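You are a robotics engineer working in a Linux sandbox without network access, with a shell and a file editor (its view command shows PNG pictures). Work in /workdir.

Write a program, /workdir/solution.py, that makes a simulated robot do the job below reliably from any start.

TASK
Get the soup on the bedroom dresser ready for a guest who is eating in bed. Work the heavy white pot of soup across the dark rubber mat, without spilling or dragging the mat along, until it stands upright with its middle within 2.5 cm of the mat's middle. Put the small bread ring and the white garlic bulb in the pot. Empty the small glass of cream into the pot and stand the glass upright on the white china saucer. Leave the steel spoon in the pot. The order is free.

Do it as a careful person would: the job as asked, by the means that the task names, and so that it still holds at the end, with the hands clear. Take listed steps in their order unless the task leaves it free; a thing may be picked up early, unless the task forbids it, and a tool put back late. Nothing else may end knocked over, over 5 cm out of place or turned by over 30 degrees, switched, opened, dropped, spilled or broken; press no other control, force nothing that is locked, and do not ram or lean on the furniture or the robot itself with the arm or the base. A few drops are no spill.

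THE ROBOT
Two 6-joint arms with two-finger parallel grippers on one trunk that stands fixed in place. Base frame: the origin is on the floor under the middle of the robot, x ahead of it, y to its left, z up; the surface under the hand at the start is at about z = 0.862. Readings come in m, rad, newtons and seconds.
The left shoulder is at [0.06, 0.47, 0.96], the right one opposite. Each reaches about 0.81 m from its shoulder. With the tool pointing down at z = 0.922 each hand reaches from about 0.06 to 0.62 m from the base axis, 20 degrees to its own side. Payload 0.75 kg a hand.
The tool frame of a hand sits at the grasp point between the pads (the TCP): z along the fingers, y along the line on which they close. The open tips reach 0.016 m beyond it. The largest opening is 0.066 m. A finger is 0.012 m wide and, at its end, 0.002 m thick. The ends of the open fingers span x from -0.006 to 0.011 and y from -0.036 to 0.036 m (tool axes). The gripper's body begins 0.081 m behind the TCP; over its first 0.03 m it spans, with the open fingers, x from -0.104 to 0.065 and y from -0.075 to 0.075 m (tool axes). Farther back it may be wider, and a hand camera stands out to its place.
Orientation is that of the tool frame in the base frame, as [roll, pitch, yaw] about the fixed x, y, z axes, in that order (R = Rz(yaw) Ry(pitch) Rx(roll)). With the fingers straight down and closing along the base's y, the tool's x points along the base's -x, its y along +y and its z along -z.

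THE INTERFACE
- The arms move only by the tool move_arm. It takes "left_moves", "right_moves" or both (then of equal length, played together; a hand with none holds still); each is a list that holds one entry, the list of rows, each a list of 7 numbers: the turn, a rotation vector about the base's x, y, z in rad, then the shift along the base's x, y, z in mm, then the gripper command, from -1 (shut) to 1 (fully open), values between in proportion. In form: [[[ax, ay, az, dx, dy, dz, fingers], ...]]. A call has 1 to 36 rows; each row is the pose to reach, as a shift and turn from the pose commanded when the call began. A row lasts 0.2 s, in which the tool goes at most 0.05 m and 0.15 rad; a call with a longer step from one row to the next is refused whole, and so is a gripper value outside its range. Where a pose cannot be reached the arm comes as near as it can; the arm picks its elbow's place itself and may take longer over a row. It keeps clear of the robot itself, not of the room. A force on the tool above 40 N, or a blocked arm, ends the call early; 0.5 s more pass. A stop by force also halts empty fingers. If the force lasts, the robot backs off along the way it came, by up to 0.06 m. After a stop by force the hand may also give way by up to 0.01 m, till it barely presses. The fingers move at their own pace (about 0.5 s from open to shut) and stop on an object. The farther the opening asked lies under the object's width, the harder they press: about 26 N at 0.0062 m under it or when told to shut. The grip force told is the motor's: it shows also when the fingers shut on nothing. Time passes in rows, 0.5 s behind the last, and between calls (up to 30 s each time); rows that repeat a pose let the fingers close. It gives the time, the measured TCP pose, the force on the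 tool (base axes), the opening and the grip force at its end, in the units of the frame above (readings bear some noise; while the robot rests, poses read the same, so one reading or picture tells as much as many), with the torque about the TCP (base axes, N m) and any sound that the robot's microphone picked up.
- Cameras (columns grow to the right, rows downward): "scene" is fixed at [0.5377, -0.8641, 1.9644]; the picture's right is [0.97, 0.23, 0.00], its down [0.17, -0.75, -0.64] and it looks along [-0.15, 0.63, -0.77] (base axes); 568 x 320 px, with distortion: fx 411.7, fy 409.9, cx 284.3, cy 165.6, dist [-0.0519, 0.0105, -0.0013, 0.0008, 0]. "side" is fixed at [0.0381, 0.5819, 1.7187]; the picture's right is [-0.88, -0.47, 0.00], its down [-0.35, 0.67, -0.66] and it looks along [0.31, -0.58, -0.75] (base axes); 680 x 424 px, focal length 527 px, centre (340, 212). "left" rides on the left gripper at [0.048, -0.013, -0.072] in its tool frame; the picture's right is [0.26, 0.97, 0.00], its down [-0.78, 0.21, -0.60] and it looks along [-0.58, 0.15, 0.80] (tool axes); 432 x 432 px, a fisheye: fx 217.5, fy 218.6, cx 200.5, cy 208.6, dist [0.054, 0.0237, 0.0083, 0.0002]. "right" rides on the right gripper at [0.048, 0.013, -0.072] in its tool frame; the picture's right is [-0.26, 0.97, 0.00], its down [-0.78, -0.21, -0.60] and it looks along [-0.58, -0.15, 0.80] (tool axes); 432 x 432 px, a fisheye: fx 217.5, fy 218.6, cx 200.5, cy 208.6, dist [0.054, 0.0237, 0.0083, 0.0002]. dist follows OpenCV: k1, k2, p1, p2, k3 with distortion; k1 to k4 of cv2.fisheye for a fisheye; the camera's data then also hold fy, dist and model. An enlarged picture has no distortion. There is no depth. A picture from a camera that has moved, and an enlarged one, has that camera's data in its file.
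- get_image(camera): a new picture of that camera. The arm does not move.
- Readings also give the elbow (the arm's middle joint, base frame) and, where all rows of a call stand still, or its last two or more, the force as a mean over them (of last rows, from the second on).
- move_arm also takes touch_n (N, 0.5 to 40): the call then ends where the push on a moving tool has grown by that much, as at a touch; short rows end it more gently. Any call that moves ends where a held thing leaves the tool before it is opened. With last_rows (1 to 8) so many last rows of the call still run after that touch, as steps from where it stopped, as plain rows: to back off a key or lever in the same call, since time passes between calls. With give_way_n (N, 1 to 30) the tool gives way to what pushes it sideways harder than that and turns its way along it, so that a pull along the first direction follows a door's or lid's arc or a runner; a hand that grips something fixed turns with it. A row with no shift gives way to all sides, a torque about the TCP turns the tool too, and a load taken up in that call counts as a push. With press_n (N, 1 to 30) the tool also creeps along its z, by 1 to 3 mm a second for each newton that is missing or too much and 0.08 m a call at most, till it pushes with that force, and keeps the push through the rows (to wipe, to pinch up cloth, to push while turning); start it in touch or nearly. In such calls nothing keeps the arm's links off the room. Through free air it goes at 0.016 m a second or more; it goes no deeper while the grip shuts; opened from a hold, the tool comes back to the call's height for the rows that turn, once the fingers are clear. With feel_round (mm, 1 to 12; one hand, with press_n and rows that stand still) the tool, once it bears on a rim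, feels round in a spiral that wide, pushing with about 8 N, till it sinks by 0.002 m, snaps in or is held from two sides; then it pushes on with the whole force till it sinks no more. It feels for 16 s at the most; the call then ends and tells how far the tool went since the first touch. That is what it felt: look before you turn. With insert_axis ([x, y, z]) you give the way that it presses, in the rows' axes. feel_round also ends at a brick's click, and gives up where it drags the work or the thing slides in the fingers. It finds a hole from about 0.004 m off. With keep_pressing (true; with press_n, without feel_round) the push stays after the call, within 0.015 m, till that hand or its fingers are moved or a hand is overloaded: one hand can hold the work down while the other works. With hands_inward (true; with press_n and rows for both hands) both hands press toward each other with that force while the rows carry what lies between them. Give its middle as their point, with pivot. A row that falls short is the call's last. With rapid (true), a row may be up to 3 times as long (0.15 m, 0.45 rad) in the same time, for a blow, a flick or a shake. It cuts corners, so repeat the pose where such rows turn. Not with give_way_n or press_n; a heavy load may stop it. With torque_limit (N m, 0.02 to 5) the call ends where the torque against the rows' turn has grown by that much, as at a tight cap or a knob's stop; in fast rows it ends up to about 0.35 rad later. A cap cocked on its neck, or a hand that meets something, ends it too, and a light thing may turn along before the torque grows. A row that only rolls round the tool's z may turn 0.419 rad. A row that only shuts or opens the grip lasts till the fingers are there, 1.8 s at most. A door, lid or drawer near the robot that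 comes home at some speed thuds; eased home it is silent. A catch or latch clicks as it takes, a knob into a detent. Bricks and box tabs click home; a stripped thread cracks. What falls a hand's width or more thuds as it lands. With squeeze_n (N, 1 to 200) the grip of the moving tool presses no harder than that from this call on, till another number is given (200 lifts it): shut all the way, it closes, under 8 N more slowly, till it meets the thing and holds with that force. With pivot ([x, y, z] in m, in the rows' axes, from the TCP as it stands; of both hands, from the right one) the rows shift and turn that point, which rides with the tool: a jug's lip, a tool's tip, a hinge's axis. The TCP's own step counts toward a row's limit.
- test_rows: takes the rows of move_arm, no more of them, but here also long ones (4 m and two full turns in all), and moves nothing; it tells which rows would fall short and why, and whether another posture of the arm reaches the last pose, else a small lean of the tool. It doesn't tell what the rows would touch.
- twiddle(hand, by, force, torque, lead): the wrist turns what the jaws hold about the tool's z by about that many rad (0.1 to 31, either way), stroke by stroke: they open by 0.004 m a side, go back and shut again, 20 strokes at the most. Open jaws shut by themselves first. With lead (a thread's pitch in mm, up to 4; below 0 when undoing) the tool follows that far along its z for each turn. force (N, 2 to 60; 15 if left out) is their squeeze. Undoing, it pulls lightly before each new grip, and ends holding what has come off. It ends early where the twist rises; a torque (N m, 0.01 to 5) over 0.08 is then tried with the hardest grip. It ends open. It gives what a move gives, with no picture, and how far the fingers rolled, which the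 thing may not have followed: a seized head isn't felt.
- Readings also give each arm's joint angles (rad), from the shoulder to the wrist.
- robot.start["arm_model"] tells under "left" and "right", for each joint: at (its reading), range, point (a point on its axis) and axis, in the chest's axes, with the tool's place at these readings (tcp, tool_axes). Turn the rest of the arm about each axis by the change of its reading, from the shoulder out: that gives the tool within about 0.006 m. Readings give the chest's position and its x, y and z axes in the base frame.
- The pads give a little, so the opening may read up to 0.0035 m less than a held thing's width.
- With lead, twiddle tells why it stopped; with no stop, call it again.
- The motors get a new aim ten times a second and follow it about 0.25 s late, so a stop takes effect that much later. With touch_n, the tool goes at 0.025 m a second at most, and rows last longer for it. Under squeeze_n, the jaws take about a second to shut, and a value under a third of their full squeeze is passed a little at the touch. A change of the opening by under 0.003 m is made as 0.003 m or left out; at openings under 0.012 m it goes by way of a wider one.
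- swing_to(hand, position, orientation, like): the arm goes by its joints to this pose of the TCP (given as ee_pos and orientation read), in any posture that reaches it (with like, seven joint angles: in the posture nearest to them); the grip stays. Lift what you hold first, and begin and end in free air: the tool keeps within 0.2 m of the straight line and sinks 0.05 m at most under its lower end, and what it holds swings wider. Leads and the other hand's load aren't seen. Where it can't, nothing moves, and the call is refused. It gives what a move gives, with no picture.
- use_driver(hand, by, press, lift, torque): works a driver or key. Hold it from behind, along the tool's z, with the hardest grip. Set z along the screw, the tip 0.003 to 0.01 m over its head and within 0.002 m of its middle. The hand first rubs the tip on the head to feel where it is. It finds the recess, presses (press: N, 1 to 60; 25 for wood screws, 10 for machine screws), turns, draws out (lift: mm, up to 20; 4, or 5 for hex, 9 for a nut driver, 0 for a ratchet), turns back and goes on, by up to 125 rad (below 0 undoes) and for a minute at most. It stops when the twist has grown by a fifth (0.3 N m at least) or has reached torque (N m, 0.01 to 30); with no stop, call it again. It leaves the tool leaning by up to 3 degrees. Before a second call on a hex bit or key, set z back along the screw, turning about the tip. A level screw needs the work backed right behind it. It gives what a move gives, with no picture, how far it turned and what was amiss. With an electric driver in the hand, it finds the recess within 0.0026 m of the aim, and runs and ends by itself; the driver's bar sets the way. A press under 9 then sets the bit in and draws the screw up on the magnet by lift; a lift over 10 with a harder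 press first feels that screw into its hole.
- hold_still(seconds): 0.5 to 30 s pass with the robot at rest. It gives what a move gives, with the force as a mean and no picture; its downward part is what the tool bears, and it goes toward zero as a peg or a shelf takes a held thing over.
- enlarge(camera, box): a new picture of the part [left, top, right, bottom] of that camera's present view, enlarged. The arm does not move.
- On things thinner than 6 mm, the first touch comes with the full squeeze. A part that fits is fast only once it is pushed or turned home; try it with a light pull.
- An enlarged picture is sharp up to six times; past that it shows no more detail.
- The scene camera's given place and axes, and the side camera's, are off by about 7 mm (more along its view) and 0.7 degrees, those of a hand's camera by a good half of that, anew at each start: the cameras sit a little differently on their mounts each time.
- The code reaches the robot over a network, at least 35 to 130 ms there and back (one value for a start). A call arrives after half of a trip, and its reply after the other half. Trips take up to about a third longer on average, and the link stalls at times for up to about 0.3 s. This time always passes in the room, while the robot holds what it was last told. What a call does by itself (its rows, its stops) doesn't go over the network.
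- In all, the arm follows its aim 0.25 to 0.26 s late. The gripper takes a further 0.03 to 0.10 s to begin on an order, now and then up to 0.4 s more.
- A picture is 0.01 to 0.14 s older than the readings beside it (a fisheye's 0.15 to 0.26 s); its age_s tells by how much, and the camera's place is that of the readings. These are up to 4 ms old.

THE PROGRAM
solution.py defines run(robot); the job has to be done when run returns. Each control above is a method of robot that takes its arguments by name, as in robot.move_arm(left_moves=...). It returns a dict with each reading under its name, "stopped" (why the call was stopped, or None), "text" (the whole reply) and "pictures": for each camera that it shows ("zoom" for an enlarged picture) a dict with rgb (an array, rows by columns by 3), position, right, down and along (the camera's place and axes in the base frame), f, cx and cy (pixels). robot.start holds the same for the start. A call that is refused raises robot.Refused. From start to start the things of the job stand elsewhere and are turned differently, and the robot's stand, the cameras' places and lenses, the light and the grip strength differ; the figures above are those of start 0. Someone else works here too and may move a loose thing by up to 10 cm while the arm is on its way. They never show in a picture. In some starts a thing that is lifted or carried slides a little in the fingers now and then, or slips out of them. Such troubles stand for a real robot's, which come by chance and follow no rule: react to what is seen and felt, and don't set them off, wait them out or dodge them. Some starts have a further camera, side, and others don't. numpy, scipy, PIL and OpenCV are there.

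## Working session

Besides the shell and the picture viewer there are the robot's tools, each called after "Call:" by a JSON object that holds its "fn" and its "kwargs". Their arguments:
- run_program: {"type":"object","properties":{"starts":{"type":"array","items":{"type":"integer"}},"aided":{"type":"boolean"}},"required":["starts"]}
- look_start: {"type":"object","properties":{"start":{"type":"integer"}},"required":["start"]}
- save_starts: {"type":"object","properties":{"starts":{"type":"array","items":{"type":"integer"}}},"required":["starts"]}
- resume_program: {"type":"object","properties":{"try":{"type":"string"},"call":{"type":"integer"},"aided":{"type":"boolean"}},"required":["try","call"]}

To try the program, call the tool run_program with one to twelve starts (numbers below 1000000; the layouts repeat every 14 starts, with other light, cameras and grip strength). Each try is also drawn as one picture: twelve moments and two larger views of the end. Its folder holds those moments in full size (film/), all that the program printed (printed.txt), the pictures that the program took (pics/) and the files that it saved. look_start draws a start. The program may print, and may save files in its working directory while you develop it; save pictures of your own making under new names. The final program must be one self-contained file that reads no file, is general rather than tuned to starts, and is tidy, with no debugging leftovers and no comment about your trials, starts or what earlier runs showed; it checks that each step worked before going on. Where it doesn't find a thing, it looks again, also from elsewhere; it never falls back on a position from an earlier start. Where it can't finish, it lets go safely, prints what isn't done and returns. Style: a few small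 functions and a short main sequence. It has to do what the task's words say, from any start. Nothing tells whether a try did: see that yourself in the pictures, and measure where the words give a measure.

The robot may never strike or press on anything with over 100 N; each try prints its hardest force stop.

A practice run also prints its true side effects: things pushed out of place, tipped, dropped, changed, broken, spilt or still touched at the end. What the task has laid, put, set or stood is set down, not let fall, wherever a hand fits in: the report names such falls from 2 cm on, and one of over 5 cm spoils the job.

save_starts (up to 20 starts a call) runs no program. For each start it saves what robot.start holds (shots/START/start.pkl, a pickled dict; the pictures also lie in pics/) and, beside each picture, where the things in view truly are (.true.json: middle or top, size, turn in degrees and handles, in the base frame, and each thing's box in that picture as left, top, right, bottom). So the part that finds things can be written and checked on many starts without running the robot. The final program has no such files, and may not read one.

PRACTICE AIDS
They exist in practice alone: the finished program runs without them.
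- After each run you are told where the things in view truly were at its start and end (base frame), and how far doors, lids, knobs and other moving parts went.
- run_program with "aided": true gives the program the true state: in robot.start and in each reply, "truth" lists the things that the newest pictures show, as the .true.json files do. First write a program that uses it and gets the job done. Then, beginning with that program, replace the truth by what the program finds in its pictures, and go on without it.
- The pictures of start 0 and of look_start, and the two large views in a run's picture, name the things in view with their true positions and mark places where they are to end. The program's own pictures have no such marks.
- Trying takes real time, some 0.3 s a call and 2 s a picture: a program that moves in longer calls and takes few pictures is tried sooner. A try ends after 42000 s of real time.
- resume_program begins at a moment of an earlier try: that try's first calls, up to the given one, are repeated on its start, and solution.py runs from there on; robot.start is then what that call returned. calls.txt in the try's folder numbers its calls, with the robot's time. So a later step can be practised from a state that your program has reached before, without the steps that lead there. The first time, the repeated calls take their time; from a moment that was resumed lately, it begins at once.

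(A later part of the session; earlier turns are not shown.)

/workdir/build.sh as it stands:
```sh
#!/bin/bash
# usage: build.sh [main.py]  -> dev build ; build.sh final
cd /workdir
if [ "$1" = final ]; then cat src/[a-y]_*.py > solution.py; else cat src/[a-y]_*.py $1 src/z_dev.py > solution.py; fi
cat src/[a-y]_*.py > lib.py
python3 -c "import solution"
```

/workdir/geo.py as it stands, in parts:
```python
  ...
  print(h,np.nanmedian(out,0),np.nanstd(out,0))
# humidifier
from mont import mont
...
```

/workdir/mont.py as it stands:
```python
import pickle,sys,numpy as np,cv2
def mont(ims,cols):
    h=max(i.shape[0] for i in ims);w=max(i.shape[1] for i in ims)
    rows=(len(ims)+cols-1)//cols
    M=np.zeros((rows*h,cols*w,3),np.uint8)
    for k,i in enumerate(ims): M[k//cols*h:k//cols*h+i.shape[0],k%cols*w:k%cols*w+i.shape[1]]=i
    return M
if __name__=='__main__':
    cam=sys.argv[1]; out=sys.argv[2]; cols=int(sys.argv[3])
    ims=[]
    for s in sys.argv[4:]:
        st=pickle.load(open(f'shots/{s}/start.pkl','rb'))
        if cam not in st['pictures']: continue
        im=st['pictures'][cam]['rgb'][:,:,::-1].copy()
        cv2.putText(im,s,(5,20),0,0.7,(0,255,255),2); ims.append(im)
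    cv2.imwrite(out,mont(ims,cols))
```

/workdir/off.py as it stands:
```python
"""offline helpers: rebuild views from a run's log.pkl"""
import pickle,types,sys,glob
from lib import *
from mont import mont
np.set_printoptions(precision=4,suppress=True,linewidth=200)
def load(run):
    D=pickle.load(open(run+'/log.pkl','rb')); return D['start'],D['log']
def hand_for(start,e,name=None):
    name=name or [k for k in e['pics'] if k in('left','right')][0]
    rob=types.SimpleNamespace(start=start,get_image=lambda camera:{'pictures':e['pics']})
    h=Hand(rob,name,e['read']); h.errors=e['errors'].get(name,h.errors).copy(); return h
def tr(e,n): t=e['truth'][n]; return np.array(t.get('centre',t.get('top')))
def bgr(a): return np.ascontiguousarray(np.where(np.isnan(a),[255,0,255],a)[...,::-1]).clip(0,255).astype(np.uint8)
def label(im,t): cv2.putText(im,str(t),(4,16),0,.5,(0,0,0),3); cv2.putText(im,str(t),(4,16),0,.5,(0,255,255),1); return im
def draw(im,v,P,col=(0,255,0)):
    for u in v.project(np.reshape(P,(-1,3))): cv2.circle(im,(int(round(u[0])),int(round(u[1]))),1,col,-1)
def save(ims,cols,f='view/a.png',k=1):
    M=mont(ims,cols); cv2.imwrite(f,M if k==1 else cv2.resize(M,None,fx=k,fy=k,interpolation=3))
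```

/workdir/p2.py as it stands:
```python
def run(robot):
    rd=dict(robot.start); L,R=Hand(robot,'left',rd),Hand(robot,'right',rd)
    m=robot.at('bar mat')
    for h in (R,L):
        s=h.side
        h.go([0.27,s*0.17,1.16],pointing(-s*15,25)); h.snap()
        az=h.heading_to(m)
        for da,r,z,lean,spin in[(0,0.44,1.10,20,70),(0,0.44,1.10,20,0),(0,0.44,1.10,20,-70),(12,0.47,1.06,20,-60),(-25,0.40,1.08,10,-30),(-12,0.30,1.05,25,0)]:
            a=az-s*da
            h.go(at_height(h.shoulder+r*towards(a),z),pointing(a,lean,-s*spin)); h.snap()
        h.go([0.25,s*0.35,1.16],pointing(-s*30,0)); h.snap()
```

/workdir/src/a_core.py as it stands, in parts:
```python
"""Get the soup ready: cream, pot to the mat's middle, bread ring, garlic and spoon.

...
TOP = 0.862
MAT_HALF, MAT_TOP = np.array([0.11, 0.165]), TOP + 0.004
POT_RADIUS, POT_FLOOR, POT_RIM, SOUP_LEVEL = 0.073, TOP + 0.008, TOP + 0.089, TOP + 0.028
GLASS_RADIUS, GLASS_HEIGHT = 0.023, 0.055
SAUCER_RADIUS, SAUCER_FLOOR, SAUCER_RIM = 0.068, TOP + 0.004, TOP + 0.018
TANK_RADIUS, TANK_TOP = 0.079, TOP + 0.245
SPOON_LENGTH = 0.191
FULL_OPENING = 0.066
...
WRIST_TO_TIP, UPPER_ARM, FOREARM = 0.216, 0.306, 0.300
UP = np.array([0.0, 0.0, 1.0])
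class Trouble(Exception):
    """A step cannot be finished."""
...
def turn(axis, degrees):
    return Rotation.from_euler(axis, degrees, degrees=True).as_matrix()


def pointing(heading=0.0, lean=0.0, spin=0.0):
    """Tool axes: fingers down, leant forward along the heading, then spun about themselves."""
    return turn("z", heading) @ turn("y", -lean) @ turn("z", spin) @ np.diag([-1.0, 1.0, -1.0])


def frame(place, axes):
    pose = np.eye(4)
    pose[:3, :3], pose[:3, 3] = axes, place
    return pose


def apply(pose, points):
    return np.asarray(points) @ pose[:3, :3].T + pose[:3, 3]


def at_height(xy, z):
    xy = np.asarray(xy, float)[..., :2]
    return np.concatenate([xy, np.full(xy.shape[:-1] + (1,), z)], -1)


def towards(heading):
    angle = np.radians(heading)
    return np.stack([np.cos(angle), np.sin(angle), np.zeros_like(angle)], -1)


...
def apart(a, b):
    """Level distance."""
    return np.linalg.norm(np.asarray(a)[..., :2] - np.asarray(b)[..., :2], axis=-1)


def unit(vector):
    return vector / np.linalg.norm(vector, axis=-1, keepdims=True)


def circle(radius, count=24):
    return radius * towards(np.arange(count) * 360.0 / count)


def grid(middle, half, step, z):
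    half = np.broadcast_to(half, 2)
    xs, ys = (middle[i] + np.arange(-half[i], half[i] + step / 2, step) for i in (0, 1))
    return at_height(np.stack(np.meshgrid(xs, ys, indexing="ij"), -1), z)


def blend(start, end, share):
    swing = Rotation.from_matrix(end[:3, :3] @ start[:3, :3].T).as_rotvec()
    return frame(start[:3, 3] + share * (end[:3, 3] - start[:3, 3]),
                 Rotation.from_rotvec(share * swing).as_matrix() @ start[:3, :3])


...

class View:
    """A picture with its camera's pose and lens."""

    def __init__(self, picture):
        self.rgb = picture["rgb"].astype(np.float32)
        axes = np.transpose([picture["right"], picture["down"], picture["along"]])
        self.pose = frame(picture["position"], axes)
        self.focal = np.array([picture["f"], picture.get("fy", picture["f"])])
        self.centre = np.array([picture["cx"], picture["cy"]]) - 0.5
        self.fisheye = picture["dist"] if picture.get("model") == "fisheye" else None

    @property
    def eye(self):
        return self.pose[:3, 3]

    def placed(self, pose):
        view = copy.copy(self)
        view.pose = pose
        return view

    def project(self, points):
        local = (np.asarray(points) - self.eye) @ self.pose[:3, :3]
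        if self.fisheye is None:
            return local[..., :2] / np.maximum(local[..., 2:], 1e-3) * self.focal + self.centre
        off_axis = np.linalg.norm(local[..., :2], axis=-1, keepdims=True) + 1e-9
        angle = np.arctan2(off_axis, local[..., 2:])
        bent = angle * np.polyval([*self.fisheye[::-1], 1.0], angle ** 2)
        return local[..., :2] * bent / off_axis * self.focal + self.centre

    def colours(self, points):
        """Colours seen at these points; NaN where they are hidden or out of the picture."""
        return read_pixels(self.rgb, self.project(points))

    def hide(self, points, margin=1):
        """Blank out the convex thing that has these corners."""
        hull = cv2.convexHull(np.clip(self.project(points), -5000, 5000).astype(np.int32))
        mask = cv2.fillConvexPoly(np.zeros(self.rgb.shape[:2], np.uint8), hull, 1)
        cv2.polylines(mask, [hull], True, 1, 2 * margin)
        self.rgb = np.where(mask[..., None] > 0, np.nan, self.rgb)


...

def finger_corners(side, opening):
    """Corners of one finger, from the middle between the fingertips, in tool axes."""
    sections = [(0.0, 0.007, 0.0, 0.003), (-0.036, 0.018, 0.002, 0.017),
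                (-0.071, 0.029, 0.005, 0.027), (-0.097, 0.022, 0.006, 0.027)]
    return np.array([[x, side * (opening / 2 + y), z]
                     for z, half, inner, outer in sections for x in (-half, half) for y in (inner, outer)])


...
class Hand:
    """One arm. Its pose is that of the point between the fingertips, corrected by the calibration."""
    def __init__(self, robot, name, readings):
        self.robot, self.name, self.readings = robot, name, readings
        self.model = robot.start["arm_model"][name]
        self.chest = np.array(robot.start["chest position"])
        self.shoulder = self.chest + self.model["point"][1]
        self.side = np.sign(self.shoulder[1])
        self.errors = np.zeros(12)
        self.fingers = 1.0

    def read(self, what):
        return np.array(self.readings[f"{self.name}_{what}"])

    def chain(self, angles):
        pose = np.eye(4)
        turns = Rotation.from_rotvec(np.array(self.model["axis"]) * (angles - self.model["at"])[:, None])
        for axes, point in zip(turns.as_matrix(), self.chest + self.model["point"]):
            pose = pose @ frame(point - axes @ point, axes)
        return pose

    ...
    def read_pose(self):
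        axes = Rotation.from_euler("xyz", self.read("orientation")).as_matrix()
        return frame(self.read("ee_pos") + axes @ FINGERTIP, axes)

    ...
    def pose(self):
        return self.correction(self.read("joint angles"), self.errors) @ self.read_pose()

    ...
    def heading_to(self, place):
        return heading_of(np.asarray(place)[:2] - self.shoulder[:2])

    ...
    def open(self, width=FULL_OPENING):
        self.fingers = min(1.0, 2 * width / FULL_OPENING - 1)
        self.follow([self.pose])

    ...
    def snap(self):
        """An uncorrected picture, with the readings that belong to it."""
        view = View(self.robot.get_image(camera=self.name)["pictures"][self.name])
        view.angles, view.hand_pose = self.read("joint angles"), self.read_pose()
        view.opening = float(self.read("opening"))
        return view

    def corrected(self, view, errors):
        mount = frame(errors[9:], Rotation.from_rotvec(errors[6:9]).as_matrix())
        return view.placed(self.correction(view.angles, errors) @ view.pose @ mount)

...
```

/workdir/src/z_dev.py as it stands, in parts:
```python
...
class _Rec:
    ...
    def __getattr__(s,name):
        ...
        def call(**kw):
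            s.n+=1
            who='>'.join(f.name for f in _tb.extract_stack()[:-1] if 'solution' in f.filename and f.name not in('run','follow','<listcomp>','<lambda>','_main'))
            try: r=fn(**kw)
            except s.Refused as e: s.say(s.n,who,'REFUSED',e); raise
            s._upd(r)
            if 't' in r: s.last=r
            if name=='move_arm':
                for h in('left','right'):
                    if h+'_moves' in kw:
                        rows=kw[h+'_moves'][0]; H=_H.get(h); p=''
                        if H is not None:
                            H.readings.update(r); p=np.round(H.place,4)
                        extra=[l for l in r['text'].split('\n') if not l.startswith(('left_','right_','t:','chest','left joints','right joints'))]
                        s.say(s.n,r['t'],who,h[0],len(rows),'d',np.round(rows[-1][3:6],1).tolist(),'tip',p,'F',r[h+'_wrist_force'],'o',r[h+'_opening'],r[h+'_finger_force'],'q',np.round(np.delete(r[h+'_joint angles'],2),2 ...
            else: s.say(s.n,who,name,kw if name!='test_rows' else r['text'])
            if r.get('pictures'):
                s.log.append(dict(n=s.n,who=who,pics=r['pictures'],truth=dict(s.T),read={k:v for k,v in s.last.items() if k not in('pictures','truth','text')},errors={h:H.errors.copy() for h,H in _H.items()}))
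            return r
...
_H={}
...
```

View /workdir/view/a.png

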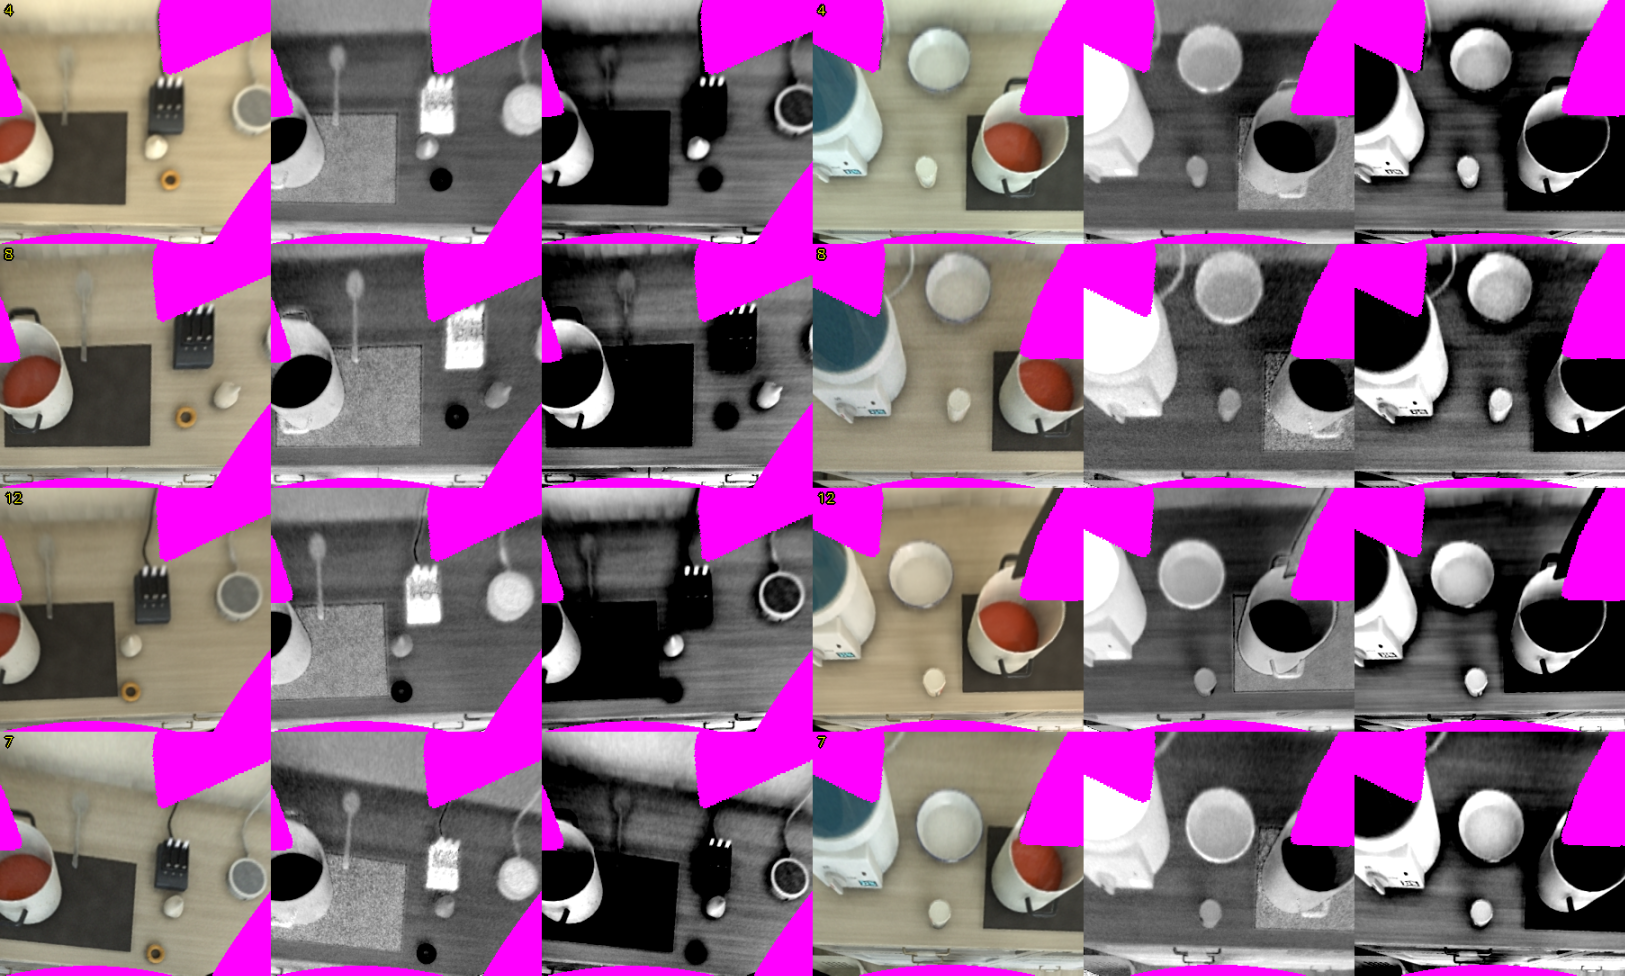

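```bash
cd /workdir; python3 - <<'E'
s=open('src/a_core.py').read()
a=s.index('class View:'); b=s.index('def finger_corners')
s=s[:a]+'''class View:
    """A picture with its camera's pose and lens. Parts that are hidden read as NaN."""

    def __init__(self, picture):
        self.log_colour = np.log(cv2.GaussianBlur(picture["rgb"].astype(np.float32), (0, 0), 0.7) + 8)
        axes = np.transpose([picture["right"], picture["down"], picture["along"]])
        self.pose = frame(picture["position"], axes)
        self.focal = np.array([picture["f"], picture.get("fy", picture["f"])])
        self.centre = np.array([picture["cx"], picture["cy"]]) - 0.5
        self.fisheye = picture["dist"] if picture.get("model") == "fisheye" else None

    @property
    def eye(self):
        return self.pose[:3, 3]

    @property
    def light(self):
        return self.log_colour.mean(-1)

    @property
    def tint(self):
        return self.log_colour[..., 2] - self.log_colour[..., 0]

    def project(self, points):
        local = (np.asarray(points) - self.eye) @ self.pose[:3, :3]
        if self.fisheye is None:
            return local[..., :2] / np.maximum(local[..., 2:], 1e-3) * self.focal + self.centre
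        off_axis = np.linalg.norm(local[..., :2], axis=-1, keepdims=True) + 1e-9
        angle = np.arctan2(off_axis, local[..., 2:])
        bent = angle * np.polyval([*self.fisheye[::-1], 1.0], angle ** 2)
        return local[..., :2] * bent / off_axis * self.focal + self.centre

    def sample(self, layer, points):
        return read_pixels(layer, self.project(points))

    def without(self, corners, margin=1):
        """This view with the convex thing that has these corners blanked out."""
        hull = cv2.convexHull(np.clip(self.project(corners), -5000, 5000).astype(np.int32))
        mask = cv2.fillConvexPoly(np.zeros(self.log_colour.shape[:2], np.uint8), hull, 1)
        cv2.polylines(mask, [hull], True, 1, 2 * margin)
        view = copy.copy(self)
        view.log_colour = np.where(mask[..., None] > 0, np.nan, self.log_colour)
        return view


def read_pixels(layer, pixels):
    pixels = np.nan_to_num(pixels, nan=-9.0)
    return ndimage.map_coordinates(layer, [pixels[..., 1], pixels[..., 0]], order=1, cval=np.nan)


'''+s[b:]
a=s.index('    def corrected(')
s=s[:a]+'''    def corrected(self, raw, errors):
        mount = frame(errors[9:], Rotation.from_rotvec(errors[6:9]).as_matrix())
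        correction = self.correction(raw.angles, errors)
        view = copy.copy(raw)
        view.pose, view.hand_pose = correction @ raw.pose @ mount, correction @ raw.hand_pose
        return view

    def look(self, raw=None):
        """A picture in its true pose, its colours told against the wood's, the fingers blanked out."""
        view = self.corrected(raw or self.snap(), self.errors)
        view.log_colour = view.log_colour - self.wood
        for side in (-1, 1):
            view = view.without(apply(view.hand_pose, finger_corners(side, view.opening)), 3)
        return view


'''
s=s.replace("        self.errors = np.zeros(12)\n","        self.errors, self.wood = np.zeros(12), np.zeros(3)\n")
open('src/a_core.py','w').write(s)
s=open('src/z_dev.py').read()
s=s.replace("errors={h:H.errors.copy() for h,H in _H.items()})","errors={h:H.errors.copy() for h,H in _H.items()},wood={h:H.wood.copy() for h,H in _H.items()})")
open('src/z_dev.py','w').write(s)
s=open('off.py').read()
s=s.replace(".copy(); return h",".copy(); h.wood=e.get('wood',{}).get(name,h.wood); return h")
s+="def raw(e): return np.ascontiguousarray(list(e['pics'].values())[0]['rgb'][...,::-1])\n"
open('off.py','w').write(s)
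E
cat > src/b_find.py <<'E'
# ---------------------------------------------------------------- finding things

def ramp(values, low, high):
    return np.clip((values - low) / (high - low), 0, 1)


def dark(view):
    return ramp(view.light, -0.4, -0.8)


def warm(view):
    return ramp(view.tint, -0.15, -0.5)


def blue(view):
    return ramp(view.tint, 0.25, 0.5)


def grey(view):
    return ramp(view.tint, -0.03, 0.12) * ramp(view.light, -0.85, -0.55)


def white(view):
    return ramp(view.tint + 0.3 * np.maximum(view.light, -0.1), -0.03, 0.12) * ramp(view.light, -0.7, -0.4)


def round_shape(*profile):
    """Outline of an upright round thing with these (height, radius) sections, as an eye sees it."""
    heights, radii = np.transpose(profile)
    rays = circle(1.0, 32)

    def outline(places, heading, eye, grow):
        scale = 1 / np.maximum(eye[2] - TOP - heights, 0.01)
        extent = ((at_height(places - eye, 0) @ rays.T)[..., None] + radii) * scale
        widest = extent.argmax(-1)
        return places[:, None] + (radii[widest] + grow)[..., None] * rays + heights[widest][..., None] * UP
    return outline


def soup_shape(places, heading, eye, grow):
    """Outline of as much of the soup as shows over the pot's rim."""
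    parts = []
    for z, other_z in ((SOUP_LEVEL, POT_RIM), (POT_RIM, SOUP_LEVEL)):
        points = at_height(places, z)[:, None] + circle(POT_RADIUS - 0.004 + grow, 32)
        crossing = eye + (points - eye) * (other_z - eye[2]) / (z - eye[2])
        shows = apart(crossing, places[:, None]) < POT_RADIUS - 0.004 + grow
        parts.append(np.where(shows[..., None], points, np.nan))
    return np.concatenate(parts, 1)


def mat_edge(heading, count=12):
    """Points along the mat's edges, from its middle, and the outward direction at each."""
    along = np.linspace(-0.93, 0.93, count)[:, None]
    normals = towards(np.arange(4) * 90.0)
    points = np.concatenate([(normal + along * np.cross(UP, normal)) * [*MAT_HALF, 0] for normal in normals])
    axes = turn("z", heading)
    return points @ axes.T + (MAT_TOP - TOP) * UP, np.repeat(normals, count, 0) @ axes.T


def mat_shape(places, heading, eye, grow):
    points, normals = mat_edge(heading)
    return places[:, None] + points + grow * normals


def spoon_shape(places, heading, eye, grow):
    """Outline of the spoon: its place is the bowl's middle, its heading from the handle to the bowl."""
    bowl = circle(1.0, 14)[np.r_[0:6, 9:14]] * [0.030 + grow, 0.017 + grow, 0]
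    handle = [[x, side * max(0.0, 0.0025 - 0.018 * x + grow), 0]
              for x in np.linspace(-0.157, -0.04, 13) for side in (-1, 1)]
    points = np.vstack([bowl, handle, [[0.030 - SPOON_LENGTH - grow, 0, 0]]])
    return places[:, None] + points @ turn("z", heading).T + 0.005 * UP


class Kind:
    """How a thing looks: its colour, its outline, and how well these must fit to count as found."""

    def __init__(self, name, colour, shape, size, least, headings=(0.0,)):
        self.name, self.colour, self.shape = name, colour, shape
        self.size, self.least, self.headings = size, least, headings


MAT = Kind("mat", dark, mat_shape, 0.06, 0.45, np.arange(-90.0, 90.0, 6.0))
POT = Kind("pot", warm, soup_shape, 0.04, 0.55)
TANK = Kind("humidifier", blue, round_shape((0.10, TANK_RADIUS), (TANK_TOP - TOP, TANK_RADIUS)), 0.05, 0.4)
SAUCER = Kind("saucer", grey, round_shape((SAUCER_RIM - TOP, SAUCER_RADIUS + 0.001)), 0.04, 0.4)
GLASS = Kind("glass", white, round_shape((0.005, 0.016), (GLASS_HEIGHT - 0.001, 0.022)), 0.02, 0.35)
GARLIC = Kind("garlic", white, round_shape((0.003, 0.012), (0.009, 0.021), (0.017, 0.024), (0.026, 0.019),
                                           (0.034, 0.009)), 0.02, 0.3)
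RING = Kind("bread ring", warm, round_shape((0.002, 0.0195), (0.0055, 0.021), (0.009, 0.0195)), 0.016, 0.5)
SPOON = Kind("spoon", grey, spoon_shape, 0.02, 0.3, np.arange(-180.0, 180.0, 3.0))


def share_of(view, layer, points):
    """Mean of a layer over each row of points; NaN where too few of them are in sight."""
    values = view.sample(layer, points)
    seen, wanted = np.isfinite(values).sum(-1), np.isfinite(points[..., 0]).sum(-1)
    return np.where(seen > 0.55 * wanted, np.nansum(values, -1) / np.maximum(seen, 1), np.nan)


def best_fit(view, layer, kind, places, headings, margins):
    """The place and heading where the colour is most inside the outline and least outside it."""
    best = (-1.0, places[0], headings[0])
    for heading in headings:
        scores = sum(sign * share_of(view, layer, kind.shape(places, heading, view.eye, -sign * margin))
                     for margin in margins for sign in (-1, 1))
        scores = np.nan_to_num(scores / len(margins), nan=-1.0)
        if scores.max() > best[0]:
            best = (scores.max(), places[scores.argmax()], heading)
    return best


def locate(view, kind, middle, half):
    """Score, place and heading of the best match on the dresser's top within `half` of `middle`."""
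    layer, step = kind.colour(view), kind.size / 4
    places = grid(middle, half, step, TOP).reshape(-1, 3)
    if kind is SPOON:
        bowl, around = (share_of(view, layer, places[:, None] + circle(r, 12)) for r in (0.009, 0.036))
        places = places[np.argsort(np.nan_to_num(around - bowl, nan=1.0))[:400]]
    margins = (kind.size / 6, kind.size / 2.5)
    _, place, heading = best_fit(view, layer, kind, places, kind.headings, margins)
    for fine in (step / 3, step / 9):
        turns = np.linspace(-3, 3, 7) * fine / step * 3 if len(kind.headings) > 1 else np.zeros(1)
        places = grid(place, 3 * fine, fine, TOP).reshape(-1, 3)
        _, place, heading = best_fit(view, layer, kind, places, heading + turns, (0.001, 0.002, margins[0]))
    return best_fit(view, layer, kind, place[None], [heading], margins)


def find(view, kind, middle, half):
    """The thing's pose on the dresser's top, or None if it is not seen there."""
    score, place, heading = locate(view, kind, middle, half)
    return frame(place, turn("z", heading)) if score >= kind.least else None


def drum(place, radius, low, high):
    return np.vstack([at_height(place, z) + circle(radius) for z in (low, high)])


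# ---------------------------------------------------------------- calibration

def wood_colour(view):
    """The commonest colour of the dresser's top."""
    points = grid([0.5, 0.0], [0.18, 0.45], 0.01, TOP).reshape(-1, 3)
    colours = np.stack([view.sample(view.log_colour[..., i], points) for i in range(3)], -1)
    light = colours.mean(-1)
    return np.median(colours[light > np.nanpercentile(light, 75) - 0.4], 0)


def tip_corners(view):
    return apply(view.hand_pose, [[0.005, side * (view.opening / 2 + 0.0005), 0.0] for side in (-1, 1)])


def seen_tips(raws, wood):
    """Pixels of the two fingertips: the points of what stays dark in all pictures."""
    always_dark = np.max([raw.light for raw in raws], 0) < wood.mean() - 0.5
    parts, _ = ndimage.label(always_dark)
    rows, columns = np.nonzero(always_dark & (np.bincount(parts.ravel())[parts] > 3000))
    pixels, view, tips = np.c_[columns, rows], raws[0], []
    for side, expected in zip((-1, 1), view.project(tip_corners(view))):
        root = view.project(apply(view.hand_pose, finger_corners(side, view.opening)[4:8].mean(0)))
        near = pixels[np.linalg.norm(pixels - expected, axis=1) < 55]
        if len(near) == 0:
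            raise Trouble("a hand camera does not show the fingers")
        tips.append(near[np.argsort(near @ (expected - root))[-3:]].mean(0))
    return np.array(tips)


def seen_edges(view, mat, reach):
    """For each point on the mat's edge: the pixel where dark turns bright, and the direction across."""
    points, normals = mat_points(mat, view.eye)
    pixels = view.project(points)
    along = unit(view.project(points + 0.001 * np.cross(UP, normals)) - pixels)
    across = along[:, ::-1] * [-1, 1]
    across *= np.sign(np.sum((view.project(points + 0.001 * normals) - pixels) * across, 1))[:, None]
    steps = np.arange(-reach - 4, reach + 4.01, 0.2)
    line = pixels[:, None] + across[:, None] * steps[:, None]
    light = read_pixels(np.exp(view.light), line)
    slope = ndimage.gaussian_filter1d(light, 3, axis=1, order=1)[:, 20:-20]
    slope = np.nan_to_num(slope) * (light[:, :-40] < 0.55) * (light[:, 40:] > 0.65)
    sharpest = (slope * (1 - 0.5 * np.abs(steps[20:-20]) / reach)).argmax(1)
    return line[np.arange(len(line)), sharpest + 20], across * (slope.max(1) > 0.012)[:, None]


def mat_points(mat, eye):
    """The mat's outline for (x, y, heading): on the sides that face the eye it is the lower edge."""
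    points, normals = mat_edge(mat[2], 30)
    points = points + at_height(mat, TOP)
    points[np.sum((eye - points) * normals, 1) > 0, 2] = TOP
    return points, normals


def fit_errors(hand, raws, mat, pot):
    """Fit the joints' and the camera's errors to the mat's edges and the fingertips."""
    spread = np.r_[np.radians([0.4, 0.6, 0.7, 2, 2, 2, 0.4, 0.4, 0.4]), [0.004] * 3]
    tips = seen_tips(raws, hand.wood)

    def misfit(guess, edges):
        views = [hand.corrected(raw, guess[:12]) for raw in raws]
        tip_misfit = (views[0].project(tip_corners(views[0])) - tips).ravel()
        parts = [np.sum((view.project(mat_points(guess[12:], view.eye)[0]) - pixels) * across, 1)
                 for view, (pixels, across) in zip(views, edges)]
        return np.concatenate([np.zeros(0), *parts]), np.r_[3 * tip_misfit, 3 * guess[:12] / spread]

    def softened(guess, edges, scale):
        edge_misfit, rest = misfit(guess, edges)
        return np.r_[edge_misfit / np.sqrt(1 + (edge_misfit / scale) ** 2), rest]

    guess = least_squares(softened, np.r_[np.zeros(12), mat], args=([], 1.0)).x
    for reach in (24, 18, 12, 7, 4):
        hand.errors = guess[:12]
        pot_now = pot + at_height(guess[12:] - mat, 0)
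        pot_body = drum(pot_now, POT_RADIUS + 0.008, TOP, POT_RIM)
        edges = [seen_edges(hand.look(raw).without(pot_body, reach // 2), guess[12:], reach) for raw in raws]
        guess = least_squares(softened, guess, args=(edges, reach / 4), x_scale=np.r_[spread, 0.01, 0.01, 1],
                              max_nfev=15).x
    hand.errors = guess[:12]
    edge_misfit = np.abs(misfit(guess, edges)[0])
    return guess[12:], np.count_nonzero((edge_misfit > 0) & (edge_misfit < 1)) / len(edge_misfit)


E
cat > t1.py <<'E'
from off import *
import time
for run in sys.argv[1:]:
    st,L=load(run)
    for E in(L[:8],L[8:]):
        h=hand_for(st,E[0]); raws=[hand_for(st,e).snap() for e in E]; t=time.time()
        h.wood=wood_colour(raws[0]); v=h.look(raws[0])
        sm,m,mh=locate(v,MAT,[.48,0],[.15,.35]); sp,p,_=locate(v,POT,m,.17)
        mat,q=fit_errors(h,[raws[i] for i in(0,1,2,3,4,6)],np.r_[m[:2],mh],p)
        print(run,h.name,'rough %.2f %.2f'%(sm,sp),m[:2],mh,'fit',mat,'%.2f'%q,np.round(np.degrees(h.errors[:9]),1),np.round(h.errors[9:]*1e3,1),'%.1fs'%(time.time()-t))
        for k,n in((POT,'small enamel pot'),(TANK,'air humidifier'),(SAUCER,'saucer'),(GLASS,'small glass'),(GARLIC,'garlic'),(RING,'hard bread ring'),(SPOON,'soup spoon')):
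            if (h.name=='left')!=(k in(TANK,SAUCER,GLASS)) and k is not POT: continue
            T=tr(E[0],n)+([.0655,0,0] if k is SPOON else 0); o=[]; t=time.time()
            for r in raws[:7]:
                s,p,a=locate(h.look(r),k,T,.15); o.append('%.2f(%.0f,%.0f%s)'%(s,*(p-T)[:2]*1e3,',%.1f'%a if k is SPOON else ''))
            print('    ',k.name,*o,'%.1fs'%((time.time()-t)/7))
E
./build.sh p2.py; python3 t1.py runs/004_start{4,8,12,7}
```

```text
runs/004_start4 right rough 0.68 0.84 [ 0.43  -0.065] -2.0 fit [ 0.4284 -0.0449  0.3252] 0.56 [-0.  -0.2 -0.3  0.9 -2.5 -1.2 -0.2 -0.2 -0.2] [-1.5 -1.7 -9.4] 1.9s
     pot 1.00(8,8) 0.97(6,10) 0.94(9,3) 0.95(8,2) 0.98(7,7) 0.65(17,6) 0.00(-163,-163) 0.0s
     garlic 0.72(6,6) 0.14(-138,84) 0.67(7,3) 0.32(140,-41) 0.04(-117,14) 0.52(8,2) 0.85(4,4) 0.1s
     bread ring 0.89(10,5) -1.00(-155,48) 0.10(45,17) 0.92(10,3) 0.91(11,8) 0.92(10,2) 0.92(10,4) 0.1s
     spoon 0.42(9,7,0.3) 0.51(9,8,0.7) 0.50(7,6,0.3) 0.54(8,6,0.7) 0.47(7,11,1.0) 0.31(-122,4,-177.3) 0.33(8,8,0.0) 0.7s
runs/004_start4 left rough 0.78 0.98 [ 0.4167 -0.0567] 0.0 fit [ 0.4169 -0.0501 -0.7141] 0.49 [-0.  -0.2  0.1 -0.5  0.6 -0.5 -0.  -0.1 -0. ] [ 1.2  3.8 -3. ] 2.2s
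     pot 0.97(-3,2) 0.99(0,-3) 1.00(0,-2) 0.96(-2,3) 0.96(-4,-3) 0.99(-3,-1) -1.00(-2,1) 0.0s
     humidifier 0.16(-111,-121) -1.00(-167,-167) -1.00(-167,-167) 0.08(31,-107) -1.00(-167,-167) -1.00(-7,1) -1.00(-104,-96) 0.0s
     saucer 0.70(-6,0) 0.11(-71,-144) 0.70(-6,1) 0.70(-4,-2) -1.00(4,-13) 0.71(-4,4) -1.00(-7,-4) 0.0s
     glass 0.95(-2,1) 0.28(-3,-135) 0.93(-2,2) 0.37(-21,-126) 0.39(-21,-148) 0.90(-3,3) 0.83(-5,2) 0.1s
runs/004_start8 right rough 0.83 0.93 [ 0.4333 -0.12  ] 0.3333333333333333 fit [ 0.4206 -0.0889  1.0735] 0.54 [-0.  -0.2 -0.4  2.6 -1.4 -0.7 -0.1  0.   0.2] [ 0.6 -4.5  4.6] 1.6s
     pot 0.98(-2,10) 0.92(-1,9) 0.89(0,8) 0.94(3,12) 0.97(-2,8) 0.76(7,16) 0.00(-163,-163) 0.0s
     garlic 0.57(7,13) -1.00(-157,-157) 0.24(80,92) 0.25(-155,134) 0.14(-71,147) 0.54(102,-93) 0.61(4,13) 0.1s
     bread ring 0.90(7,10) -1.00(-155,65) 0.12(39,24) 0.94(4,11) 0.17(-18,29) 0.96(6,9) 0.92(5,9) 0.1s
     spoon 0.51(1,17,1.3) 0.62(2,16,1.0) 0.61(1,17,1.7) 0.64(1,17,1.3) 0.60(-1,16,1.3) 0.42(-128,14,-176.3) 0.50(6,21,1.3) 0.7s
runs/004_start8 left rough 0.66 0.81 [ 0.4233 -0.1167] 0.0 fit [ 0.4155 -0.1023 -0.2124] 0.59 [ 0.  -0.1  0.1 -0.1  1.5 -0.3  0.3 -0.1 -0.1] [ 0.7  0.7 -0. ] 1.6s
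     pot 0.95(-6,0) 0.97(-2,-6) 0.95(-6,0) 0.96(-6,1) 0.98(-7,-1) 0.97(-6,2) 0.00(59,150) 0.0s
     humidifier -1.00(11,-39) -1.00(-167,-167) -1.00(-167,-167) 0.12(-10,-89) 0.00(96,-167) 0.66(-12,0) 0.02(-96,-60) 0.0s
     saucer 0.64(-10,-2) 0.11(-20,-117) 0.69(-9,0) 0.65(-8,-2) 0.54(-14,-4) 0.62(-7,2) 0.57(-12,0) 0.0s
     glass 0.95(-4,-2) 0.89(-5,-2) 0.94(-4,-2) 0.97(-5,-1) 0.50(-29,-148) 0.66(-5,0) 0.79(-4,-4) 0.1s
runs/004_start12 right rough 0.80 0.99 [ 0.4117 -0.0417] 3.0 fit [ 0.4217 -0.0483 -0.0214] 0.54 [-0.  -0.  -0.1 -1.   0.2  1.8  0.2 -0.3 -0. ] [ 2.6  0.4 -2.3] 1.7s
     pot 0.95(2,1) 0.94(2,8) 0.99(3,0) 0.92(1,-1) 0.97(2,1) 0.22(63,-30) 0.00(-163,-163) 0.0s
     garlic 0.63(-1,2) 0.23(-130,48) 0.60(0,1) 0.52(-1,0) 0.14(-110,-39) 0.60(1,-3) 0.83(0,-1) 0.1s
     bread ring 0.91(2,2) 0.21(-7,30) 0.08(37,14) 0.94(2,0) 0.95(2,4) 0.11(37,-14) 0.93(2,1) 0.1s
     spoon 0.52(-1,3,0.3) 0.56(1,3,0.0) 0.53(3,2,0.0) 0.36(-139,10,171.0) 0.51(2,4,0.3) -1.00(-129,-3,-176.0) 0.40(5,7,1.0) 0.7s
runs/004_start12 left rough 0.80 0.90 [ 0.4317 -0.0467] 1.0 fit [ 0.4148 -0.0551 -1.0265] 0.51 [ 0.  -0.4 -0.1  0.8  0.4 -1.9  0.1 -0.1  0. ] [-6.2 -1.5 -2.6] 1.8s
     pot 0.99(-2,-9) 0.98(-1,-8) 0.97(-1,-8) 0.94(-6,-1) 0.98(-6,-4) 0.95(-3,-8) -1.00(18,10) 0.0s
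     humidifier -1.00(-83,-97) -1.00(-167,-167) -1.00(-167,-167) 0.09(49,-110) 0.00(133,-167) 0.75(-6,-4) -1.00(-100,-92) 0.0s
     saucer 0.78(-4,-8) 0.16(-146,-154) 0.77(-4,-7) 0.84(-4,-7) 0.19(-162,-151) 0.83(-4,-1) 0.76(-7,-8) 0.0s
     glass 0.93(-2,-4) 0.96(-3,-3) 0.97(-2,-3) 0.88(-3,-3) 0.96(-3,-4) 0.66(-3,1) 0.75(-3,-5) 0.1s
runs/004_start7 right rough 0.75 0.89 [ 0.41   -0.0833] -5.666666666666667 fit [ 0.4255 -0.1065 -1.1719] 0.55 [-0.  -0.1  0.1 -3.5  0.2 -5.3  0.4  0.  -0.1] [-0.  -0.2 -4.9] 1.6s
     pot 0.99(7,-3) 0.91(7,-1) 0.92(10,-10) 0.85(8,-11) 0.96(6,-10) -1.00(30,-30) 0.00(-163,-163) 0.0s
     garlic 0.60(-2,-4) 0.12(-140,124) 0.19(136,-21) 0.63(-1,-4) 0.60(-4,-9) 0.57(1,-7) 0.65(-3,-7) 0.1s
     bread ring 0.93(2,-5) 0.04(-15,30) 0.00(146,-66) 0.94(2,-5) -1.00(-115,145) 0.01(42,-13) 0.96(1,-5) 0.1s
     spoon 0.52(3,-9,-0.3) 0.52(4,-9,-0.7) 0.55(5,-12,-1.3) 0.54(4,-12,-1.3) 0.51(1,-10,-0.7) 0.31(-143,-16,-172.3) 0.45(9,-7,-1.0) 0.6s
runs/004_start7 left rough 0.87 0.85 [ 0.4417 -0.09  ] -2.0 fit [ 0.406  -0.1135 -1.5266] 0.54 [ 0.  -0.2 -0.   3.8  0.7  0.6  0.2 -0.2 -0.3] [-0.5  3.2 -6.5] 1.8s
     pot 0.95(-13,-12) 0.92(-10,-18) 0.98(-10,-16) 0.97(-13,-10) 0.95(-13,-13) 0.99(-11,-13) 0.00(-163,77) 0.0s
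     humidifier -1.00(1,-50) -1.00(-167,-167) -1.00(-167,-167) 0.18(-36,-142) 0.00(33,-167) 0.71(-12,-10) -1.00(-42,-86) 0.0s
     saucer 0.77(-12,-16) 0.14(-150,-104) 0.73(-12,-16) 0.76(-12,-14) 0.37(3,-41) 0.76(-11,-11) 0.70(-12,-18) 0.0s
     glass 0.90(-8,-11) 0.59(138,-68) 0.95(-9,-10) 0.86(-4,-7) 0.37(56,-154) 0.71(-8,-7) 0.67(-8,-11) 0.1s
```

```bash
cd /workdir; cat > src/c_plan.py <<'E'
# ---------------------------------------------------------------- choosing poses

def arm_points(hand, pose):
    """Where the elbow and the wrist are at this pose."""
    wrist = apply(pose, [0, 0, -WRIST_TO_TIP])
    span = min(np.linalg.norm(wrist - hand.shoulder), UPPER_ARM + FOREARM)
    out = unit(wrist - hand.shoulder)
    along = (UPPER_ARM ** 2 - FOREARM ** 2 + span ** 2) / (2 * span)
    above = np.sqrt(max(UPPER_ARM ** 2 - along ** 2, 0.0))
    return hand.shoulder + along * out + above * unit(UP - out * out[2]), wrist


def reach_left(hand, pose):
    """How far the arm is from being stretched; below zero too if the wrist is straight or overbent."""
    elbow, wrist = arm_points(hand, pose)
    bend = np.degrees(np.arccos(unit(wrist - elbow) @ pose[:3, 2]))
    return min(0.592 - np.linalg.norm(wrist - hand.shoulder), (bend - 10) / 500, (118 - bend) / 500)


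def body_spheres(hand, pose, opening):
    """Middles and radii of spheres that cover the fingers, the gripper with its cameras, and the forearm."""
    rail = list(itertools.product((-0.022, 0.024), np.linspace(-0.075, 0.075, 5), (-0.097, -0.127)))
    bracket = list(itertools.product((-0.11, -0.06), (-0.025, 0.025), (-0.118, -0.16)))
    corners = np.vstack([finger_corners(-1, opening), finger_corners(1, opening), rail, bracket])
    camera = apply(pose, [[0.052, -hand.side * 0.013, -0.093]])
    elbow, wrist = arm_points(hand, pose)
    links = np.vstack([np.linspace(apply(pose, [0, 0, -0.14]), wrist, 4), np.linspace(wrist, elbow, 12)])
    radii = np.r_[np.zeros(len(corners)), 0.014, np.full(len(links), 0.035)]
    return np.vstack([apply(pose, corners), camera, links]), radii


def room_left(hand, pose, obstacles, opening=FULL_OPENING):
    """The least distance from the hand and forearm to upright drums (place, radius, top)."""
    points, radii = body_spheres(hand, pose, opening)
    room = 1.0
    for place, radius, top in obstacles:
        beside, above = apart(points, place) - radius, points[:, 2] - top
        outside = np.hypot(np.maximum(beside, 0), np.maximum(above, 0))
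        room = min(room, np.min(outside + np.minimum(np.maximum(beside, above), 0) - radii))
    return room


E
./build.sh p2.py; cat > ik.py <<'E'
from off import *
st=pickle.load(open('shots/1/start.pkl','rb'))
rob=types.SimpleNamespace(start=st)
HL,HR=Hand(rob,'left',dict(st)),Hand(rob,'right',dict(st))
def fk(h,q): return h.chain(np.insert(q,2,0))@h.read_pose()
def ik(h,pose,q):
    def f(q):
        T=fk(h,q); return np.r_[T[:3,3]-pose[:3,3],.2*Rotation.from_matrix(T[:3,:3]@pose[:3,:3].T).as_rotvec()]
    r=least_squares(f,q,method='lm'); return r.x
def track(h,poses):
    q=np.delete(h.model['at'],2); T=fk(h,q)
    for s in np.linspace(0,1,12): q=ik(h,blend(T,poses[0],s),q)
    Q=[]
    for p in poses: q=ik(h,p,q); Q.append(q)
    return np.array(Q)
E
cat > pour.py <<'E'
from ik import *
h=HL
def path(pot,lean,alpha,h0,dpsi,zl0=.075,zl1=.05,tmax=112):
    G=frame([.006,0,.022],pointing(0,lean)); lip=GLASS_RADIUS*towards(float(alpha))+GLASS_HEIGHT*UP
    P=[]
    for t in np.linspace(0,tmax,29):
        s=t/tmax
        R=turn('z',h.heading_to(pot)+h0+dpsi*s+alpha)@turn('y',t)@turn('z',-alpha)
        P.append(frame(at_height(pot,POT_RIM+zl0+(zl1-zl0)*min(1,2*s))-R@lip,R)@G)
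    return P
res=[]
for alpha in(-60,-45,-30,0,30,45,60):
  for h0 in(-60,-40,-20,0,20,40,60):
    for dpsi in range(-120,121,30):
        m=[];c=[];b=[]
        for pot in([.42,.03],[.42,-.02],[.42,-.08]):
            P=path(pot,30,alpha,h0,dpsi)[::2]; ob=[(pot,.075,POT_RIM),(pot,.115,POT_RIM-.018),([.485,.35],.08,1.11)]
            m.append(min(reach_left(h,p) for p in P)); c.append(min(room_left(h,p,ob,.04) for p in P))
            b.append(min(np.degrees(np.arccos(unit(np.subtract(*arm_points(h,p)[::-1]))@p[:3,2])) for p in P))
        res.append((min(min(m[:2])/.02,min(c)/.02,min(b)/35),alpha,h0,dpsi,np.array(m),min(c),min(b)))
res.sort(key=lambda r:-r[0])
for r in res[:14]:
    Q=track(h,path([.42,-.02],30,*r[1:4])); print(*r[1:5],'room %.3f bend %.0f'%r[5:],'q0',Q[0].round(1),'q1',Q[-1].round(1),'maxstep',abs(np.diff(Q,axis=0)).max().round(2))
E
python3 pour.py
```

```text
-60 -20 -120 [ 0.0072  0.0125 -0.026 ] room -0.001 bend 14 q0 [ 0.8  0.6  1.   0.2  1.1 -0.5] q1 [ 0.7  0.7  1.4  1.9  1.2 -4.4] maxstep 0.48
-60 0 -60 [ 0.056   0.0199 -0.0258] room -0.001 bend 52 q0 [ 0.9  0.5  1.1  0.   1.  -0. ] q1 [ 1.2  0.6  1.6 -2.1  1.   0.2] maxstep 0.12
60 -20 120 [ 0.0343  0.0177 -0.0279] room -0.001 bend 21 q0 [ 0.9  0.5  1.1  0.2  1.1 -0.5] q1 [ 1.   0.5  1.8  3.4  0.8 -1.1] maxstep 0.32
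60 40 60 [ 0.0007 -0.0002 -0.0386] room -0.001 bend 8 q0 [ 1.1  0.7  0.7 -0.4  1.4  0.9] q1 [ 1.   0.5  1.8  3.4  0.8 -1.1] maxstep 0.6
60 40 90 [ 0.0086  0.004  -0.0414] room -0.001 bend 14 q0 [ 1.1  0.7  0.7 -0.4  1.4  0.9] q1 [ 1.2  0.6  1.6 -2.1  1.1  4.5] maxstep 0.43
-60 -40 -60 [ 0.0007 -0.0002 -0.0386] room -0.001 bend 8 q0 [ 0.8  0.7  0.7  0.4  1.4 -0.9] q1 [ 0.9  0.5  1.8 -3.4  0.8  1.1] maxstep 0.6
-60 -40 -30 [ 0.0437  0.0078 -0.0376] room -0.001 bend 36 q0 [ 0.8  0.7  0.7  0.4  1.4 -0.9] q1 [ 1.1  0.5  1.7 -2.4  0.9  0.3] maxstep 0.15
-60 0 -90 [ 0.0421  0.0246 -0.021 ] room -0.001 bend 26 q0 [ 0.9  0.5  1.1  0.   1.  -0. ] q1 [ 1.   0.5  1.8 -3.   0.8  0.8] maxstep 0.24
-60 0 -30 [ 0.0421  0.0056 -0.0405] room -0.001 bend 52 q0 [ 0.9  0.5  1.1  0.   1.  -0. ] q1 [ 1.3  0.9  1.  -1.7  1.5 -0.3] maxstep 0.07
-60 20 -120 [ 0.0343  0.0177 -0.0279] room -0.001 bend 21 q0 [ 1.   0.5  1.1 -0.2  1.1  0.4] q1 [ 0.9  0.5  1.8 -3.4  0.8  1.1] maxstep 0.32
-60 20 -90 [ 0.0464  0.0102 -0.0356] room -0.001 bend 46 q0 [ 1.   0.5  1.1 -0.2  1.1  0.4] q1 [ 1.1  0.5  1.7 -2.4  0.9  0.3] maxstep 0.15
60 -20 90 [ 0.0464  0.0102 -0.0356] room -0.001 bend 46 q0 [ 0.9  0.5  1.1  0.2  1.1 -0.5] q1 [ 0.8  0.5  1.7  2.4  0.9 -0.3] maxstep 0.15
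60 0 30 [ 0.0421  0.0056 -0.0405] room -0.001 bend 52 q0 [ 1.   0.5  1.1 -0.   1.   0. ] q1 [0.6 0.9 1.  1.7 1.5 0.3] maxstep 0.07
60 0 90 [ 0.0421  0.0246 -0.021 ] room -0.001 bend 26 q0 [ 1.   0.5  1.1 -0.   1.   0. ] q1 [ 0.9  0.5  1.8  3.   0.8 -0.8] maxstep 0.24
```

```bash
cd /workdir; cat > pour2.py <<'E'
exec(open('pour.py').read().split('res=[]')[0])
pot=[.42,-.02]
P=path(pot,30,60,0,60)
for p in P[::4]:
    print([round(room_left(h,p,[o],.04),3) for o in [(pot,.075,POT_RIM),(pot,.115,POT_RIM-.018),([.485,.35],.08,1.11)]], p[:3,3], p[:3,2])
res=[]
for alpha in(0,20,35,45):
  for h0 in(-60,-40,-20,0,20):
    for dpsi in range(0,136,15):
        m=[];c=[];b=[]
        for pot in([.42,.03],[.42,-.02],[.42,-.08]):
            P=path(pot,30,alpha,h0,dpsi,.075,.055,106)[::2]; ob=[(pot,.075,POT_RIM),(pot,.115,POT_RIM-.018),([.485,.35],.08,1.11)]
            m.append(min(reach_left(h,p) for p in P)); c.append(min(room_left(h,p,ob,.04) for p in P))
            b.append(min(np.degrees(np.arccos(unit(np.subtract(*arm_points(h,p)[::-1]))@p[:3,2])) for p in P))
        res.append((min(min(m[:2])/.02,min(c)/.02,min(b)/35),alpha,h0,dpsi,np.array(m),min(c),min(b)))
res.sort(key=lambda r:-r[0])
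for r in res[:8]:
    Q=track(h,path([.42,-.02],30,*r[1:4],.075,.055,106)); print(*r[1:5],'room %.3f bend %.0f'%r[5:],'q0',Q[0].round(1),'q1',Q[-1].round(1),'maxstep',abs(np.diff(Q,axis=0)).max().round(2))
E
python3 pour2.py
```

```text
[np.float64(0.039), np.float64(0.057), np.float64(0.185)] [ 0.4007 -0.0274  0.993 ] [ 0.296 -0.403 -0.866]
[np.float64(0.034), np.float64(0.052), np.float64(0.166)] [ 0.394  -0.0323  0.9926] [ 0.1127 -0.4181 -0.9014]
[np.float64(0.031), np.float64(0.049), np.float64(0.142)] [ 0.3905 -0.0385  0.9943] [-0.0543 -0.4955 -0.8669]
[np.float64(0.031), np.float64(0.049), np.float64(0.117)] [ 0.3906 -0.0445  0.9974] [-0.1743 -0.6197 -0.7653]
[np.float64(0.034), np.float64(0.052), np.float64(0.092)] [ 0.3942 -0.0489  1.0045] [-0.2262 -0.7639 -0.6043]
[np.float64(0.034), np.float64(0.049), np.float64(0.071)] [ 0.4004 -0.0506  1.015 ] [-0.2018 -0.8955 -0.3966]
[np.float64(0.015), np.float64(0.031), np.float64(0.063)] [ 0.408  -0.0488  1.0243] [-0.1077 -0.9815 -0.1581]
[np.float64(-0.001), np.float64(0.003), np.float64(0.071)] [ 0.4155 -0.0432  1.0319] [ 0.0361 -0.995   0.0926]
45 20 75 [ 0.0427  0.0067 -0.0387] room 0.015 bend 31 q0 [ 1.   0.6  1.  -0.3  1.1  0.5] q1 [ 0.8  0.4  1.7  2.3  0.6 -0. ] maxstep 0.2
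45 20 90 [ 0.0213  0.0065 -0.0389] room 0.015 bend 16 q0 [ 1.   0.6  1.  -0.3  1.1  0.5] q1 [ 0.9  0.4  1.8  2.9  0.5 -0.6] maxstep 0.36
45 20 60 [ 0.0425  0.0064 -0.0391] room 0.015 bend 47 q0 [ 1.   0.6  1.  -0.3  1.1  0.5] q1 [0.7 0.5 1.6 1.9 0.9 0.3] maxstep 0.13
45 0 120 [ 0.0082  0.005  -0.0393] room 0.015 bend 10 q0 [ 1.   0.5  1.1 -0.   1.   0. ] q1 [ 1.   0.4  1.8  3.5  0.5 -1. ] maxstep 0.62
45 0 105 [ 0.0355  0.0045 -0.041 ] room 0.015 bend 22 q0 [ 1.   0.5  1.1 -0.   1.   0. ] q1 [ 0.9  0.4  1.7  2.7  0.5 -0.4] maxstep 0.3
45 20 45 [ 0.0398  0.0038 -0.0418] room 0.015 bend 57 q0 [ 1.   0.6  1.  -0.3  1.1  0.5] q1 [0.7 0.6 1.3 1.6 1.1 0.4] maxstep 0.09
45 20 135 [ 0.016   0.0034 -0.0421] room 0.015 bend 18 q0 [ 1.   0.6  1.  -0.3  1.1  0.5] q1 [ 1.2  0.6  1.4 -1.7  1.   4.4] maxstep 0.41
45 0 90 [ 0.0375  0.0015 -0.0441] room 0.015 bend 36 q0 [ 1.   0.5  1.1 -0.   1.   0. ] q1 [0.8 0.4 1.7 2.1 0.7 0.1] maxstep 0.19
```

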